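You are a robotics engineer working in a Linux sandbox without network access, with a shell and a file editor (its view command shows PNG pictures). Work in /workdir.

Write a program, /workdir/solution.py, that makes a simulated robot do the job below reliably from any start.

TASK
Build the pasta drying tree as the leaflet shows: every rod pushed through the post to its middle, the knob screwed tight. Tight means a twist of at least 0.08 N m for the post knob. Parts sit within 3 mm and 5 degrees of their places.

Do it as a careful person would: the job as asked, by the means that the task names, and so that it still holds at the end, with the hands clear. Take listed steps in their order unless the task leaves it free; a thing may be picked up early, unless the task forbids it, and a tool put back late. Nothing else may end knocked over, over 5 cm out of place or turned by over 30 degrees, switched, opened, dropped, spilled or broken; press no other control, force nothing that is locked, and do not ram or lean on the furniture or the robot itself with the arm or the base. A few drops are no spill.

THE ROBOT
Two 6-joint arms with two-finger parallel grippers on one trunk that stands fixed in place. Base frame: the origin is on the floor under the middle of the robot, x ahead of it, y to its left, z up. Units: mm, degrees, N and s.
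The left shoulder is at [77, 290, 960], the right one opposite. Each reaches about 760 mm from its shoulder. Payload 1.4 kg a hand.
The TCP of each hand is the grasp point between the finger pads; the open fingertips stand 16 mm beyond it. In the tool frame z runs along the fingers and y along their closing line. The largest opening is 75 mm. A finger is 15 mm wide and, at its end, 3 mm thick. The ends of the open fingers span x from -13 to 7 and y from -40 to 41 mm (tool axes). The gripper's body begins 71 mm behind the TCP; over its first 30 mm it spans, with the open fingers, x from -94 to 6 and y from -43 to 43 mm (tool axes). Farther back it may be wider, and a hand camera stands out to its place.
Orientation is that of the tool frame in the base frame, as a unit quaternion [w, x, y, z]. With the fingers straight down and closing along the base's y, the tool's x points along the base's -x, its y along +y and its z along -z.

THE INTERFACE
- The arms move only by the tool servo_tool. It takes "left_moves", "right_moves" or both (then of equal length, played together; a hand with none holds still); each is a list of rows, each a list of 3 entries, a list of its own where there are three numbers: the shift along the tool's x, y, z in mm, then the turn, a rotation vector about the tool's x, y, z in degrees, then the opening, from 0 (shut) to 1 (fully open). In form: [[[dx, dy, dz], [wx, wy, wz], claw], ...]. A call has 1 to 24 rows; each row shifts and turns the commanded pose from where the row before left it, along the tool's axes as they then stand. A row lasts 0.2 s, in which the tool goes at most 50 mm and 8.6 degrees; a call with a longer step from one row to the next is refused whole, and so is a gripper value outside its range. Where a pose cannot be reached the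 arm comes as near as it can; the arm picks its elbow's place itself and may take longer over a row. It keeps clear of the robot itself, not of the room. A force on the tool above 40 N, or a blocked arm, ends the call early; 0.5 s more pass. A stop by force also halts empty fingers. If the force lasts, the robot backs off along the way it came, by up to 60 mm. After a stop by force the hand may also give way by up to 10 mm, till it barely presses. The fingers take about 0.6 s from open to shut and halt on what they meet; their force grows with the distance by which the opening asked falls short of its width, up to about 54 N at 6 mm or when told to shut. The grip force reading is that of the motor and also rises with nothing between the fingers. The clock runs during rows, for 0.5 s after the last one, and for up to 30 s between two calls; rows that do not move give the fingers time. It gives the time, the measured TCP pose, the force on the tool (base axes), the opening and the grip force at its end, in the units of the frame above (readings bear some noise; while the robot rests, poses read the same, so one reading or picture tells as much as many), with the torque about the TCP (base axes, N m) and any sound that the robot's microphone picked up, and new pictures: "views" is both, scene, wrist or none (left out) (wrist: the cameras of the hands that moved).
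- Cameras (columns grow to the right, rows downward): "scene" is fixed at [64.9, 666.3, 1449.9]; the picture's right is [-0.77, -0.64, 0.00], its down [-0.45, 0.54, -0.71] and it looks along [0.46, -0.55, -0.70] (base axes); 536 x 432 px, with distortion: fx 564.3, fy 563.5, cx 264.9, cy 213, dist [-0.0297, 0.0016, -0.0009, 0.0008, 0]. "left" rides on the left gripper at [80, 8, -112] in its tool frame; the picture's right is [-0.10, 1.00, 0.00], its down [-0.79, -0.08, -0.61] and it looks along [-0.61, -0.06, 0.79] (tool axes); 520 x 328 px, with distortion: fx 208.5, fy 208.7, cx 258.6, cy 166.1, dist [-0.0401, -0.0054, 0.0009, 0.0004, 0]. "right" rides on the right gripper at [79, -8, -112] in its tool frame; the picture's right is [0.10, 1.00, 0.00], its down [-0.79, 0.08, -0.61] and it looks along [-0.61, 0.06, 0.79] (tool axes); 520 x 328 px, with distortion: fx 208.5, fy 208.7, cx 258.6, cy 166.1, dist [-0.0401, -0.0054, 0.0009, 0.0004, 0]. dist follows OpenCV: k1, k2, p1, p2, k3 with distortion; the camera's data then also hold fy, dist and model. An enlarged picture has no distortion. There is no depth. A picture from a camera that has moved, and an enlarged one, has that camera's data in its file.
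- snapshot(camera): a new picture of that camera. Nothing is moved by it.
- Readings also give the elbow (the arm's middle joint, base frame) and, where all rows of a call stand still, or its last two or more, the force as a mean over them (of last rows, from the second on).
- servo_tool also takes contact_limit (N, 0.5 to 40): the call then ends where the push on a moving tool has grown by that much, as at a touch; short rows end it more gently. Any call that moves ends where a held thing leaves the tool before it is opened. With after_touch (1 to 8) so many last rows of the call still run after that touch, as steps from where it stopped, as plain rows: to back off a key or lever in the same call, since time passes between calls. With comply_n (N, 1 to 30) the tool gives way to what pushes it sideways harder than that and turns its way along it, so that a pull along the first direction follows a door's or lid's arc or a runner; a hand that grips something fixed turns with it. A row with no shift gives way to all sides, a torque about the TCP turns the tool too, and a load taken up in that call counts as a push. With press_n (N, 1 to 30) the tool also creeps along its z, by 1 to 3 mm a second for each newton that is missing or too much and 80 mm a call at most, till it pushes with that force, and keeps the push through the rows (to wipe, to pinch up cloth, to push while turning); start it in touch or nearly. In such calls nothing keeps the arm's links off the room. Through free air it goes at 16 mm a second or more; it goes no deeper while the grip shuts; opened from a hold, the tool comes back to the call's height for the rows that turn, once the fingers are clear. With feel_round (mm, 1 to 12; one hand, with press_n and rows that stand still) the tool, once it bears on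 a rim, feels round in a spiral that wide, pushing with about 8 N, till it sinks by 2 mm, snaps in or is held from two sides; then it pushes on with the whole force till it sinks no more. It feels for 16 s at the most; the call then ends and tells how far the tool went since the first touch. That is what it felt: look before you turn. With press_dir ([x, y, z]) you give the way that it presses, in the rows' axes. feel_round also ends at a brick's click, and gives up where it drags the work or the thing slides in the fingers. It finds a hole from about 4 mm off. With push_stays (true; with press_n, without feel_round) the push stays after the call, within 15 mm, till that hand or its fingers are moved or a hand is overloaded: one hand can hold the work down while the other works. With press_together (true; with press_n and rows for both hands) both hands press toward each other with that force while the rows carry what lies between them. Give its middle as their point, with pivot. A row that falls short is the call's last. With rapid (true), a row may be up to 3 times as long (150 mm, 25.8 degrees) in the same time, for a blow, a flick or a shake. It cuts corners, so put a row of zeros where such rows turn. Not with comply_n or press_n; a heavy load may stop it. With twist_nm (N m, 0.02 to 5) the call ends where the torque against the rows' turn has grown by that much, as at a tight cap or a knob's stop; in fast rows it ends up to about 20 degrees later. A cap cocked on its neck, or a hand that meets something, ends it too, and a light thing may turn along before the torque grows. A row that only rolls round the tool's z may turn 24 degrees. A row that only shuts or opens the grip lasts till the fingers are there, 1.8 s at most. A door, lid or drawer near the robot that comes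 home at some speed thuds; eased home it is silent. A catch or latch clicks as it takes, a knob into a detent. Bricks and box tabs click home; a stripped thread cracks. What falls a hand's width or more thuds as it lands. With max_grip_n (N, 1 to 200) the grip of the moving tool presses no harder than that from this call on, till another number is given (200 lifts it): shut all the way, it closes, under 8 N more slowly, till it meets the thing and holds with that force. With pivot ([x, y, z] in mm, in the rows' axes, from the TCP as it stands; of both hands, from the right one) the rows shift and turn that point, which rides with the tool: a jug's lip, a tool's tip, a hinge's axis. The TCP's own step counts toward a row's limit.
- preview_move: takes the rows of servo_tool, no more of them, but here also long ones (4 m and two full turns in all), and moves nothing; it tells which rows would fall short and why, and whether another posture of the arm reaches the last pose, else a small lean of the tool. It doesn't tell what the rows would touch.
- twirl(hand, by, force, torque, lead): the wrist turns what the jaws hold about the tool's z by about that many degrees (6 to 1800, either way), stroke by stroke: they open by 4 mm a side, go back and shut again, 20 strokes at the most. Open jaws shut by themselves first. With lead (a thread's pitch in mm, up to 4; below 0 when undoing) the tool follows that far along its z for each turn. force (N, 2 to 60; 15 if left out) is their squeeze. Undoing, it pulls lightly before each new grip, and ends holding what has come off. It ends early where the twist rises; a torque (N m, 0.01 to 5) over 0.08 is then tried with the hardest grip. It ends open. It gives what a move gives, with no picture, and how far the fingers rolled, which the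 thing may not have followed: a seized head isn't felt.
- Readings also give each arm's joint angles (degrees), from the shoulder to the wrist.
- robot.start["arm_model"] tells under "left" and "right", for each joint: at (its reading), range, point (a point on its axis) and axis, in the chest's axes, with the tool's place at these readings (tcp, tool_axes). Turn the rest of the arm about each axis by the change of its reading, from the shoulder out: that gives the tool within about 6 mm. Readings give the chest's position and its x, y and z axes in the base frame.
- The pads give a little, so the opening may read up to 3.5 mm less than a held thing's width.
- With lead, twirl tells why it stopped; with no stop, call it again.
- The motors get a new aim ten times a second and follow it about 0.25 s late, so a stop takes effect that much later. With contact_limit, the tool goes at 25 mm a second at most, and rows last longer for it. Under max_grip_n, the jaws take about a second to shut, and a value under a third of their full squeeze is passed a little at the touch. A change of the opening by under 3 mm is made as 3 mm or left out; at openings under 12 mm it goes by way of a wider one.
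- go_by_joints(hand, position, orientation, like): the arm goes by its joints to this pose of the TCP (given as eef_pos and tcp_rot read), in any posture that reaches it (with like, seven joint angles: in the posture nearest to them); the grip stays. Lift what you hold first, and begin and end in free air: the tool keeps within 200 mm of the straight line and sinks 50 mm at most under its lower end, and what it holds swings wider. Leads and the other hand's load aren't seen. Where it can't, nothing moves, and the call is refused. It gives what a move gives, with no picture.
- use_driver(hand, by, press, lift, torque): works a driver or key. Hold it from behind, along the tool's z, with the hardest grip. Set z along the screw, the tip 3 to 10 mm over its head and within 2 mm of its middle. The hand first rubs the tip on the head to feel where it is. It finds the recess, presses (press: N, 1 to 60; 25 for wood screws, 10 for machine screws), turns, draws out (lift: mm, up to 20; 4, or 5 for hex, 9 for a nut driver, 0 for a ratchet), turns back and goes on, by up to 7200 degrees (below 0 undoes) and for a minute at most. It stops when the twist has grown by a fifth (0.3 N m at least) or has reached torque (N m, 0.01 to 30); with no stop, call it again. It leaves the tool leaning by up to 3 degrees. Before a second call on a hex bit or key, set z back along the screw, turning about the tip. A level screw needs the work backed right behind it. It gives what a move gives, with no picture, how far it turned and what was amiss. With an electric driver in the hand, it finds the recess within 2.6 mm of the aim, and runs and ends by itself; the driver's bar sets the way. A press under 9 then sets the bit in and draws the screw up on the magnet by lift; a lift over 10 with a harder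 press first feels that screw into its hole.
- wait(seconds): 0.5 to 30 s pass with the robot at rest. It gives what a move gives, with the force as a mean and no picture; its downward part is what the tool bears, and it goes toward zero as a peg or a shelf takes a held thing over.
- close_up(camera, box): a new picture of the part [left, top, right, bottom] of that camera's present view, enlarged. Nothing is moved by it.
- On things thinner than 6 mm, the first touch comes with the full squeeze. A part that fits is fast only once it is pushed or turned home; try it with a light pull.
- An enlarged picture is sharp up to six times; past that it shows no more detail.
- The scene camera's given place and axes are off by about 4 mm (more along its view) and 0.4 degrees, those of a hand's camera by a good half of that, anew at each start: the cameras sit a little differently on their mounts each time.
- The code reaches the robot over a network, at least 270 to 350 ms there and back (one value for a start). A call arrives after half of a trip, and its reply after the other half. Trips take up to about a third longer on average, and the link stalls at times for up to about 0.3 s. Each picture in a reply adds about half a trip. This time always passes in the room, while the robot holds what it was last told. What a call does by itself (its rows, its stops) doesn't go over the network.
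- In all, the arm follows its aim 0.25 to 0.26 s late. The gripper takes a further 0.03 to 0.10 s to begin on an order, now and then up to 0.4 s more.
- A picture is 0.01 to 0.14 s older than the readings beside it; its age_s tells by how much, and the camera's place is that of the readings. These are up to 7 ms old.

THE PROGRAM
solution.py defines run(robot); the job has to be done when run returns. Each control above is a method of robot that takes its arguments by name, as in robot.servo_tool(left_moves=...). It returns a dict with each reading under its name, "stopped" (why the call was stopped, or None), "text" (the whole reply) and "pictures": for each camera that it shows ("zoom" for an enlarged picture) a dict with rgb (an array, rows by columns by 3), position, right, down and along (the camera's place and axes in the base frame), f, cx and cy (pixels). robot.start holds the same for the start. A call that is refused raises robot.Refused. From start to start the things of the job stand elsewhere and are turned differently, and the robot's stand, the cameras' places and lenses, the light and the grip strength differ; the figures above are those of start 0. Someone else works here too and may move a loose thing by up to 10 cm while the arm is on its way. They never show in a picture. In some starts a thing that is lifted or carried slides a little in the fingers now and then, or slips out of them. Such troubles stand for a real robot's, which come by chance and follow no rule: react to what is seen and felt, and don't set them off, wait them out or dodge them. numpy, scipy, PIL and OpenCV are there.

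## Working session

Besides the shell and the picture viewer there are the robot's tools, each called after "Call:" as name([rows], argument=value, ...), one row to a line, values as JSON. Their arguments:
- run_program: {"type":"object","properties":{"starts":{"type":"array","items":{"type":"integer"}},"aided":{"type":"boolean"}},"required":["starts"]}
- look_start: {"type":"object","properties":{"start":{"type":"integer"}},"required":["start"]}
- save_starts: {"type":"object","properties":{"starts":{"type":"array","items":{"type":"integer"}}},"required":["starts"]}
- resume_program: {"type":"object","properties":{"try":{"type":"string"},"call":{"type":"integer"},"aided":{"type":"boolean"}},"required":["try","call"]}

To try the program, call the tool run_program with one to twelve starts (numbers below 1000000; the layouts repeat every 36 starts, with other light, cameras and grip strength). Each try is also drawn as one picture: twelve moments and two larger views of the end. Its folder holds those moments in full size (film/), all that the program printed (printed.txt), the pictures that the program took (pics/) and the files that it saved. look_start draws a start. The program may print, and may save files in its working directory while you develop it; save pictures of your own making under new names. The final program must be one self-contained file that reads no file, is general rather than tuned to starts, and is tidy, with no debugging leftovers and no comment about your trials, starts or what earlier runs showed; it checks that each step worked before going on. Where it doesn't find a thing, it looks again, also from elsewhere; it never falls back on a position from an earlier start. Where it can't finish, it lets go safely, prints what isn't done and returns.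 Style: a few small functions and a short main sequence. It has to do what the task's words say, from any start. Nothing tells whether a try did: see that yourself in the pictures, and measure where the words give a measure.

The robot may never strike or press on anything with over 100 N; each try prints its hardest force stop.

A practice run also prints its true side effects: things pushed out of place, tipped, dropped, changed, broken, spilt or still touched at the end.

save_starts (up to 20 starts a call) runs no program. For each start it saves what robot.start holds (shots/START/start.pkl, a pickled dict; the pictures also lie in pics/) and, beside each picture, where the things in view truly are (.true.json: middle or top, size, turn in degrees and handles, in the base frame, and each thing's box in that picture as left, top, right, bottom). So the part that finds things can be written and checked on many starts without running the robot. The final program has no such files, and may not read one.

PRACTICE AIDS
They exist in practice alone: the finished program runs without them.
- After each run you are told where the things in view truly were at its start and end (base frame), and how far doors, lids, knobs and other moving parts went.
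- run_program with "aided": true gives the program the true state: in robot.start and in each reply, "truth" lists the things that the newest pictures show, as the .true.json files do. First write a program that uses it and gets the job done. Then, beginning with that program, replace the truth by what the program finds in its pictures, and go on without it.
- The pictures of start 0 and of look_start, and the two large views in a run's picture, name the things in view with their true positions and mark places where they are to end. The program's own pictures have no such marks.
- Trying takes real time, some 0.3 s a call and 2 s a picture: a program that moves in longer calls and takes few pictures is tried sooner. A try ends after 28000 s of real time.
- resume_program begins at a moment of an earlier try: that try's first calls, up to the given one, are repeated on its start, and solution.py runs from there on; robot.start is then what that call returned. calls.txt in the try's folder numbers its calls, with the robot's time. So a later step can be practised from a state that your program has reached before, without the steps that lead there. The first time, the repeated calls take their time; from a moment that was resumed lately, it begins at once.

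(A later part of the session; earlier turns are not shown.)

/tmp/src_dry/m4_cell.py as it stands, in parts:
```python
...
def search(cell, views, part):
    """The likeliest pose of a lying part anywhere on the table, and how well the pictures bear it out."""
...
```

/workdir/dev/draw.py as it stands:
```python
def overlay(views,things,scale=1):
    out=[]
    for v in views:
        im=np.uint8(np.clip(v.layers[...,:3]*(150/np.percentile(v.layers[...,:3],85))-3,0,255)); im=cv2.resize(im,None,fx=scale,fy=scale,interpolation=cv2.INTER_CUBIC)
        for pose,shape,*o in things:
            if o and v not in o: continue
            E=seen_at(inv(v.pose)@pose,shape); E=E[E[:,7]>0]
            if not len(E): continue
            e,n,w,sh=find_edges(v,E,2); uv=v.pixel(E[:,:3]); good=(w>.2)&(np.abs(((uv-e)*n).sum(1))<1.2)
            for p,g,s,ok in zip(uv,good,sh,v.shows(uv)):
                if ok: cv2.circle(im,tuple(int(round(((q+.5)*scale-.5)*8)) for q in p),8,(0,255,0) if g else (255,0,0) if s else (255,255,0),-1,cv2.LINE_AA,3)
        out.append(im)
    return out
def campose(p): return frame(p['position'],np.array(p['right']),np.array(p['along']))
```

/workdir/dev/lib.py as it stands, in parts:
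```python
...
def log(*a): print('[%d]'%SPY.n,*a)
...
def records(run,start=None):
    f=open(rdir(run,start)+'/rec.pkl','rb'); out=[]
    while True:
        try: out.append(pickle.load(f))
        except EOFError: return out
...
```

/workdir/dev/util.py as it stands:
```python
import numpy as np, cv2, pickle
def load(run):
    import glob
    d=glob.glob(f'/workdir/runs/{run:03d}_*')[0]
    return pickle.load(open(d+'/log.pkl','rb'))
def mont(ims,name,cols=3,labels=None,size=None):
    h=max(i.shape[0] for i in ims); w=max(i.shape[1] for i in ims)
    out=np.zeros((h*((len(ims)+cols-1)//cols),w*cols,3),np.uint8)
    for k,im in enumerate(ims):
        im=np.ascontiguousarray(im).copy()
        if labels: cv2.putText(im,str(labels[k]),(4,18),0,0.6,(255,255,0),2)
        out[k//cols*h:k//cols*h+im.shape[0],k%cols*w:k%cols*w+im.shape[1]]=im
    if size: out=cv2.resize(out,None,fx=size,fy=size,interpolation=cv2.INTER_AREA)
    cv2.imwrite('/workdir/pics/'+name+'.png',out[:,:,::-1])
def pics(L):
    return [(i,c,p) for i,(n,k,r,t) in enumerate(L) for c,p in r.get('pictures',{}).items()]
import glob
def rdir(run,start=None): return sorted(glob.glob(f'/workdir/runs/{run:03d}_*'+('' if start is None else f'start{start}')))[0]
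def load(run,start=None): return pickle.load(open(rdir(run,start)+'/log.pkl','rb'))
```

View /workdir/runs/058_start176/film.png

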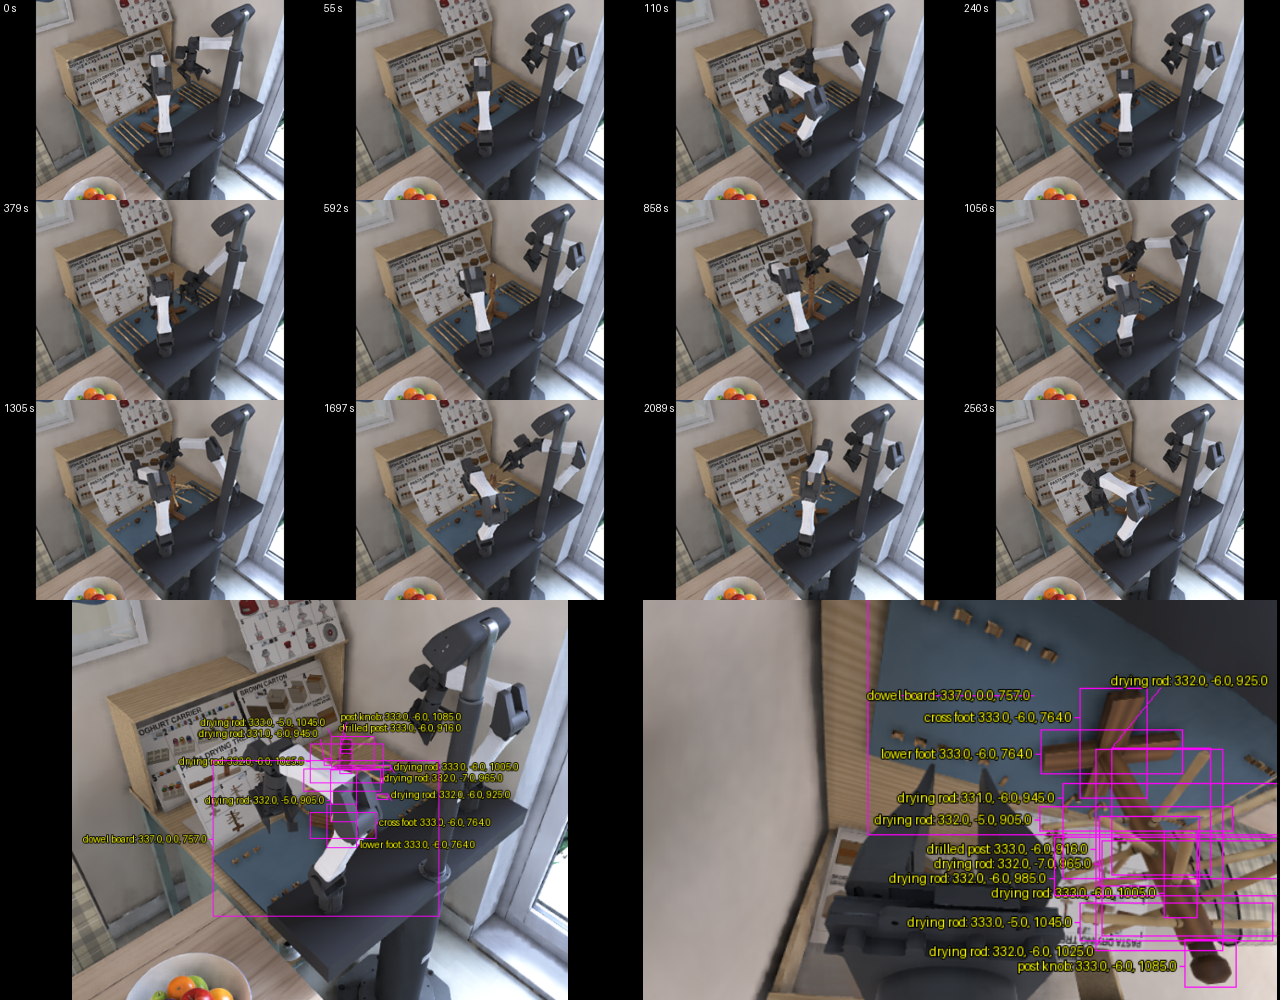

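View /workdir/runs/058_start175/film.png

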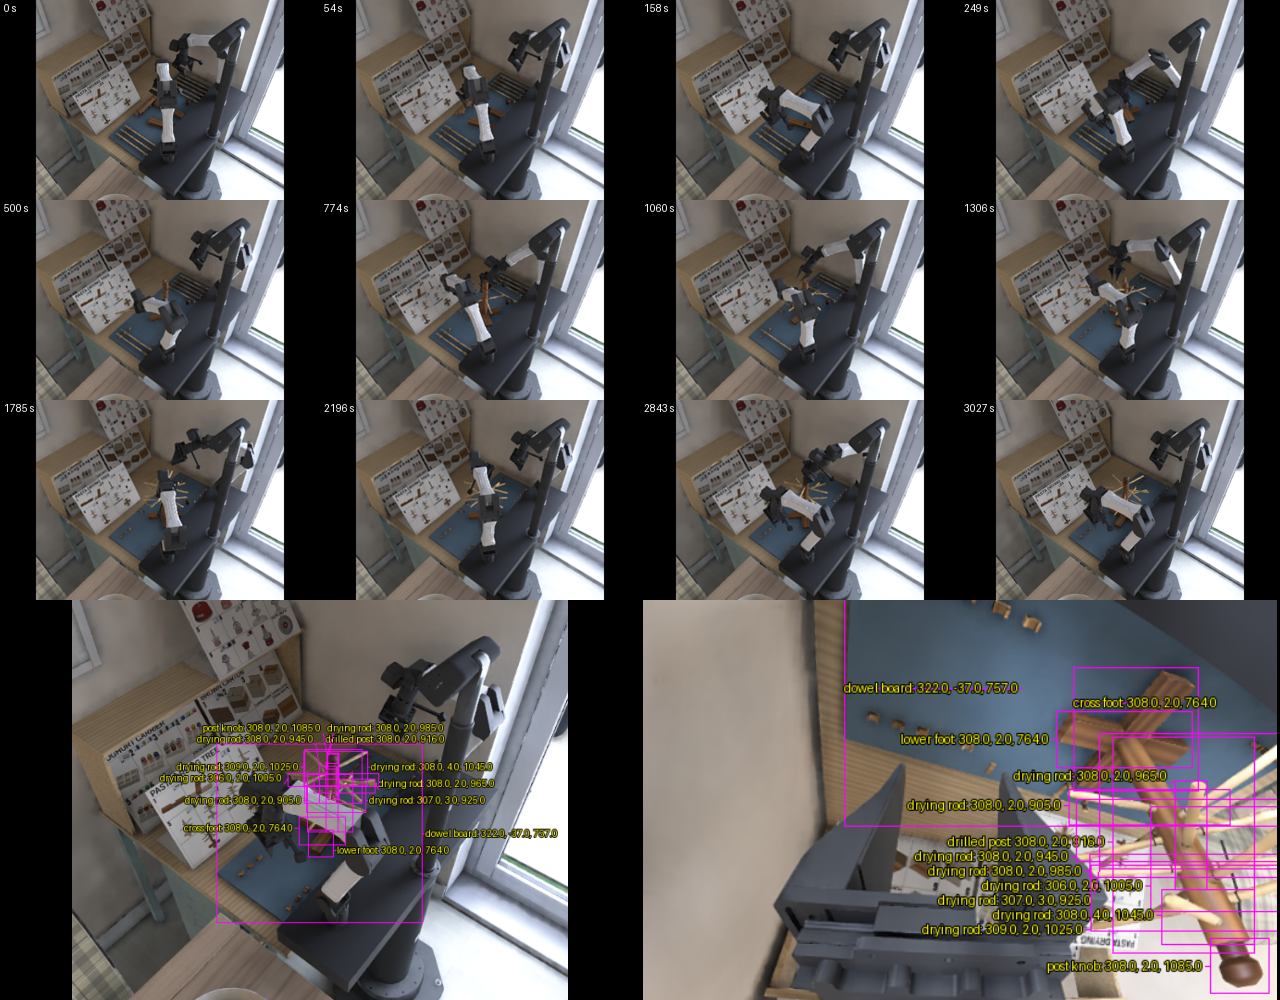

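```bash
cd /workdir; cmp solution.py old/solution_057.py && echo same; grep -n "open(\|pickle\|#dev\|truth\|log(" solution.py | grep -v "np.log" | head; sed -n 1,22p solution.py; grep -n "^class Swing" -A92 solution.py | cut -d- -f2- ; ls runs/058_start176; for s in $(seq 170 181); do echo -n "$s: "; grep -ci "thud\|crack" runs/058_start$s/calls.txt; done | xargs
```

```text
same
"""Builds the pasta drying tree: two feet, the post, eight rods and the knob.

Poses are 4 x 4 matrices in the base frame; units are mm, degrees, N and s.
Parts are measured by fitting their known outlines to edges in the pictures.
"""
import collections
import contextlib
import copy
import functools
import itertools

import cv2
import numpy as np
from numpy.linalg import inv, norm
from scipy.optimize import least_squares
from scipy.spatial.distance import cdist
from scipy.spatial.transform import Rotation


class Trouble(Exception):
    """A step did not work."""

2292:class Swing:
    """A hand that swings to and fro round the knob. Looks keep it on the axis, for rocking the post shifts the rods."""

    def __init__(self, cell):
        self.cell, self.knob, height = cell, cell.knob, cell.knob.lies[2, 3] + 24
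        self.arm, azimuth, self.sweep = reach_top(cell, height, (-75, -60, -45, -30), self.knob.opening)
        self.ends = [self.arm.ik(on_axis(cell, height, azimuth + a)) for a in (0, self.sweep)]
        self.errors = [np.inf, np.inf]

    def go(self, share, press=0):
        self.arm.press = np.zeros(3), -press * Z
        self.arm.glide(between(*map(self.arm.fk, self.ends), share), step=24)
        self.arm.press = None

    def mend(self, end):
        """Corrects the end at which the open hand stands; tells how far the tree has turned."""
        arm, knob = self.arm, self.knob
        views = [arm.look(), arm.look(round_about(knob.pose[:3, 3], 45))]
        angle = see_tree(self.cell, views, knob, turns=range(end * self.sweep, 0, 15))
        error = apply(knob.pose, [0, 0, 24 - .5 * end]) - arm.tool[:3, 3]
        self.errors[end] = norm(error)
        self.ends[end] = arm.ik(shift(error * (1 if norm(error) > 2.5 else .5)) @ arm.fk(self.ends[end]))
        return angle

    def grip(self):
        """Swings with open fingers until both ends are true, then grips the knob."""
        for k in range(8):
            self.arm.confirm()
            self.go(0)
            self.mend(0)
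            if max(self.errors) < 2 + .3 * k:
                return self.arm.set_fingers(0, max_grip_n=25)
            self.go(1)
            self.mend(1)
        raise Trouble("the hand does not stay on the knob")

    def let_go(self):
        """Opens the fingers at the end of a stroke; tells how far the tree was taken along."""
        self.arm.set_fingers(self.knob.width + 13)
        return self.mend(1)

    def leave(self):
        self.arm.set_fingers(self.knob.opening)
        self.arm.glide(backed(self.arm.tool, CLEAR))


def knob_gap(cell):
    return cell.knob.lies[2, 3] - POST_TOP


def run_knob_down(cell):
    """Screws the knob on until it is all but down."""
    if cell.knob.on is not cell.post:
        set_knob(cell)
    swing = Swing(cell)
    for _ in range(int(360 * (knob_gap(cell) + 1) / -swing.sweep)):
        swing.grip()
        swing.go(1)
        if swing.let_go() < -7 or knob_gap(cell) < 1.7:
            return swing.leave()
    raise Trouble("the knob does not go down")


def tighten_knob(cell):
    """Turns the knob until it drags the whole tree round, even while the hand bears down on it."""
    swing, press = Swing(cell), 0
    for _ in range(int(360 * (knob_gap(cell) + 1.5) / -swing.sweep)):
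        swing.grip()
        for share in np.linspace(0, 1, swing.sweep // -15 + 1)[1:]:
            swing.go(share, press)
            if see_tree(cell, [swing.arm.look()], turns=(-8, -16)) < -7:
                if press and knob_gap(cell) < 2.5:
                    return swing.leave()
                press = 5
        swing.let_go()
    raise Trouble("the knob does not get tight")


# ---------------------------------------------------------------- the job

STEPS = [("find the parts", survey), ("choose the site", choose_site), ("lay the lower foot", lay_lower_foot),
         ("mount the cross foot", mount_cross_foot), ("stand the post", stand_post),
         *[(f"fit rod {k + 1}", functools.partial(fit_rod, hole=hole)) for k, hole in enumerate(HOLES)],
         ("centre the rods", functools.partial(true_rods, limit=1.9)), ("screw the knob on", run_knob_down),
         ("centre the rods again", functools.partial(true_rods, limit=1.7)), ("tighten the knob", tighten_knob),
         ("check the rods", functools.partial(true_rods, limit=2.2))]


def back_off(cell, arm):
    """Takes a hand out of where it may touch something, and notes if it has lost its load."""
    arm.press = None
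    if arm.holds and not gripping(arm):
        arm.holds.put(None)
calls.txt
film
film.png
pics
printed.txt
solution.py
170: 0 171: 0 172: 0 173: 0 174: 0 175: 0 176: 0 177: 0 178: 0 179: 0 180: 0 181: 0
```

```bash
cd /workdir && head -3 runs/058_start176/calls.txt | cut -c1-200; for s in 176 180; do grep -n -i "left the tool\|stopped" runs/058_start$s/calls.txt | cut -c1-220 | head -3; done
cat > /tmp/c.py <<'E'
exec(open('/workdir/dev/lib.py').read())
import re
for s in (32,33,34,57,94):
    L=open(f'/workdir/runs/056_start{s}/log.txt').read()
    a=int(re.search(r'\[(\d+)\] === STEP 16',L)[1]); b=int(re.search(r'\[(\d+)\] === STEP 17',L)[1])
    R=[r for r in records('056',s) if r[0]=='call' and a<=r[1]<=b and r[2]=='servo_tool']
    out=[]
    for _,n,name,k,r in R:
        for h in ('left','right'):
            if h+'_moves' in k and k[h+'_moves'][-1][2]==0 and np.abs(np.array([m[1] for m in k[h+'_moves']])).sum()>4:
                out.append((round(r[h+'_moment'][2],2),round(r[h+'_wrist_force'][2])))
    print(s,len(out),'free median',np.median([o[0] for o in out[:-4]]) if len(out)>4 else None,'last',out[-6:])
E
python3 /tmp/c.py 2>&1 | cut -c1-220
```

```text
1 5.1 s preview_move
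2 8.9 s servo_tool
3 10.0 s go_by_joints
Traceback (most recent call last):
  File "/tmp/c.py", line 6, in <module>
    R=[r for r in records('056',s) if r[0]=='call' and a<=r[1]<=b and r[2]=='servo_tool']
                  ~~~~~~~^^^^^^^^^
  File "<string>", line 18, in records
  File "/workdir/dev/util.py", line 18, in rdir
    def rdir(run,start=None): return sorted(glob.glob(f'/workdir/runs/{run:03d}_*'+('' if start is None else f'start{start}')))[0]
                                                                      ^^^^^^^^^
ValueError: Unknown format code 'd' for object of type 'str'
```

```bash
cd /workdir && sed -i "s/records('056',s)/records(56,s)/" /tmp/c.py && python3 /tmp/c.py 2>&1 | cut -c1-240; for s in 176 180; do grep -n "go_by_joints\|wait" runs/058_start$s/calls.txt | head -12 | xargs | cut -c1-250; done; grep -n "def gripping" -A4 solution.py
```

```text
32 34 free median 0.06 last [(0.26, 3), (0.3, 2), (0.25, 6), (0.31, 4), (0.29, 4), (0.23, 3)]
33 31 free median 0.07 last [(0.28, 6), (0.28, 5), (0.31, 2), (0.27, 3), (0.3, 4), (0.28, 7)]
34 29 free median 0.05 last [(0.05, 0), (0.06, 0), (0.08, 2), (0.15, 1), (0.14, -1), (0.26, 3)]
57 25 free median 0.04 last [(0.03, 1), (0.11, 0), (0.17, 1), (0.19, 1), (0.19, 0), (0.31, 3)]
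94 24 free median 0.05 last [(0.05, 0), (0.06, 0), (0.11, 2), (0.15, 0), (0.16, 1), (0.3, 3)]
3:3 10.0 s go_by_joints 6:6 13.9 s go_by_joints 12:12 24.1 s go_by_joints 16:16 30.5 s go_by_joints 22:22 40.0 s go_by_joints 26:26 45.4 s go_by_joints 30:30 50.7 s go_by_joints 34:34 56.0 s go_by_joints 38:38 62.6 s go_by_joints 42:42 69.5 s go_by_j
3:3 8.7 s go_by_joints 6:6 12.6 s go_by_joints 12:12 22.6 s go_by_joints 16:16 29.0 s go_by_joints 22:22 38.3 s go_by_joints 26:26 43.5 s go_by_joints 30:30 48.7 s go_by_joints 34:34 53.9 s go_by_joints 38:38 60.3 s go_by_joints 42:42 66.7 s go_by_jo
1532:def gripping(arm):
1533-    return -5 < arm.width - arm.holds.width < 7
1534-
1535-
1536-def ill_held(part):
```

```bash
cd /workdir && (timeout 560 python3 dev/dry.py 15 19 7 3 12 6 2 8 13 > /tmp/dA 2>&1 & timeout 560 python3 dev/dry.py 16 10 14 4 17 11 5 9 18 > /tmp/dB 2>&1; wait); cat /tmp/dA /tmp/dB | grep -v "slack.*back_off" | cut -c1-170; cmp solution.py old/solution_057.py && echo same
```

```text
15 [529.  14.] [459.   1.  13.] 63 s -30 0 0 0 0 6 -72 54 | knob | l32 l32 r32 r30 l27 l18 r23 l19 r26 r32 r27 l18 | 288/15 238/2 169/6 224/21 168/2 190/8 172/3 190/33 18
19 [328. -30.] [322.  -1.  73.] 86 s -18 -6 30 6 18 0 -24 72 | knob | l32 l26 l18 l28 r32 r27 l32 r29 l32 r30 r31 r22 | 302/31 233/11 177/7 198/1 199/3 191/4 182/9 234/0 
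7 [ 373. -114.] [368.   0.  24.] 80 s 18 0 -24 -12 6 0 48 -66 | knob cross foot | l27 r29 r16 l32 r32 l23 r32 l30 r24 r27 r31 r22 | 246/11 208/19 206/4 193/9 169/5 194/2 
3 [521.  73.] [451.  43.  72.] 85 s 0 0 0 0 36 0 0 -30 | knob | r32 l29 l28 r19 r31 r20 l31 r25 l31 r19 l27 r8 | 265/10 254/4 252/42 190/4 277/5 181/1 230/8 234/1 182/4 2
12 [380. -12.] [375.   0.  71.] 87 s 60 0 -36 0 0 6 -24 72 | knob | l32 l29 l22 r31 l32 r32 l31 r24 l32 r32 r27 r22 | 272/22 219/2 175/6 199/7 190/6 238/0 130/16 191/4 18
6 [389.  11.] [384.   0.  84.] 82 s 42 6 -30 0 0 0 -24 72 | knob | l32 l29 l22 r27 l32 r32 l24 r25 l32 r32 r28 r22 | 227/18 245/5 186/2 231/2 189/5 206/6 141/10 209/3 204
16 [326. -81.] [320.  -1.  49.] 84 s 0 0 -36 -6 6 0 48 -66 | cross foot knob | r32 r23 l11 l32 r32 l24 r32 l30 r28 r31 r25 r22 | 261/9 213/25 178/2 205/0 164/8 190/1 201/
10 [372.  40.] [367.  10.  84.] 75 s 48 0 -42 0 0 12 -18 72 | knob | l26 l29 l21 r31 l32 r32 l32 r18 l32 r32 r31 l22 | 288/4 219/1 169/7 210/1 199/3 191/4 130/16 191/4 18
14 [379.  28.] [374.   0.  84.] 79 s 48 0 -48 0 24 0 -24 66 | knob | l32 l29 l23 r32 l32 r29 l32 r31 l32 r32 r28 l22 | 280/3 245/5 193/4 199/7 199/3 207/3 177/17 209/3 18
4 [484. -18.] [414.   0. -36.] 79 s 0 0 0 0 0 -30 0 0 | cross foot | l29 l14 r30 r27 l23 r20 r21 r27 l28 r19 l14 r19 | 305/11 204/0 186/2 185/8 189/3 251/36 192/3 210/9 1
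17 [437. -53.] [400.   0.  36.] 79 s 0 0 0 -18 0 0 48 -66 | cross foot | r32 r17 r31 l25 r28 l19 r30 l30 r25 r27 r32 r21 | 279/16 263/5 161/3 224/4 211/20 190/1 201/5 203
11 [432. -24.] [400.   0.  60.] 76 s 0 0 0 12 36 0 -18 66 | cross foot | r32 l29 l22 l22 r20 r17 l28 r25 l30 r32 r29 r21 | 259/14 219/2 143/5 205/0 212/20 207/4 175/9 209
5 [432.  -9.] [400.   0.  72.] 72 s 0 -18 30 0 24 0 -18 66 |  | l32 l29 l25 l22 r26 r23 l30 r25 l30 r32 r29 r21 | 272/20 207/18 252/11 161/6 199/3 215/4 175/9 234/1 182/4
same
```

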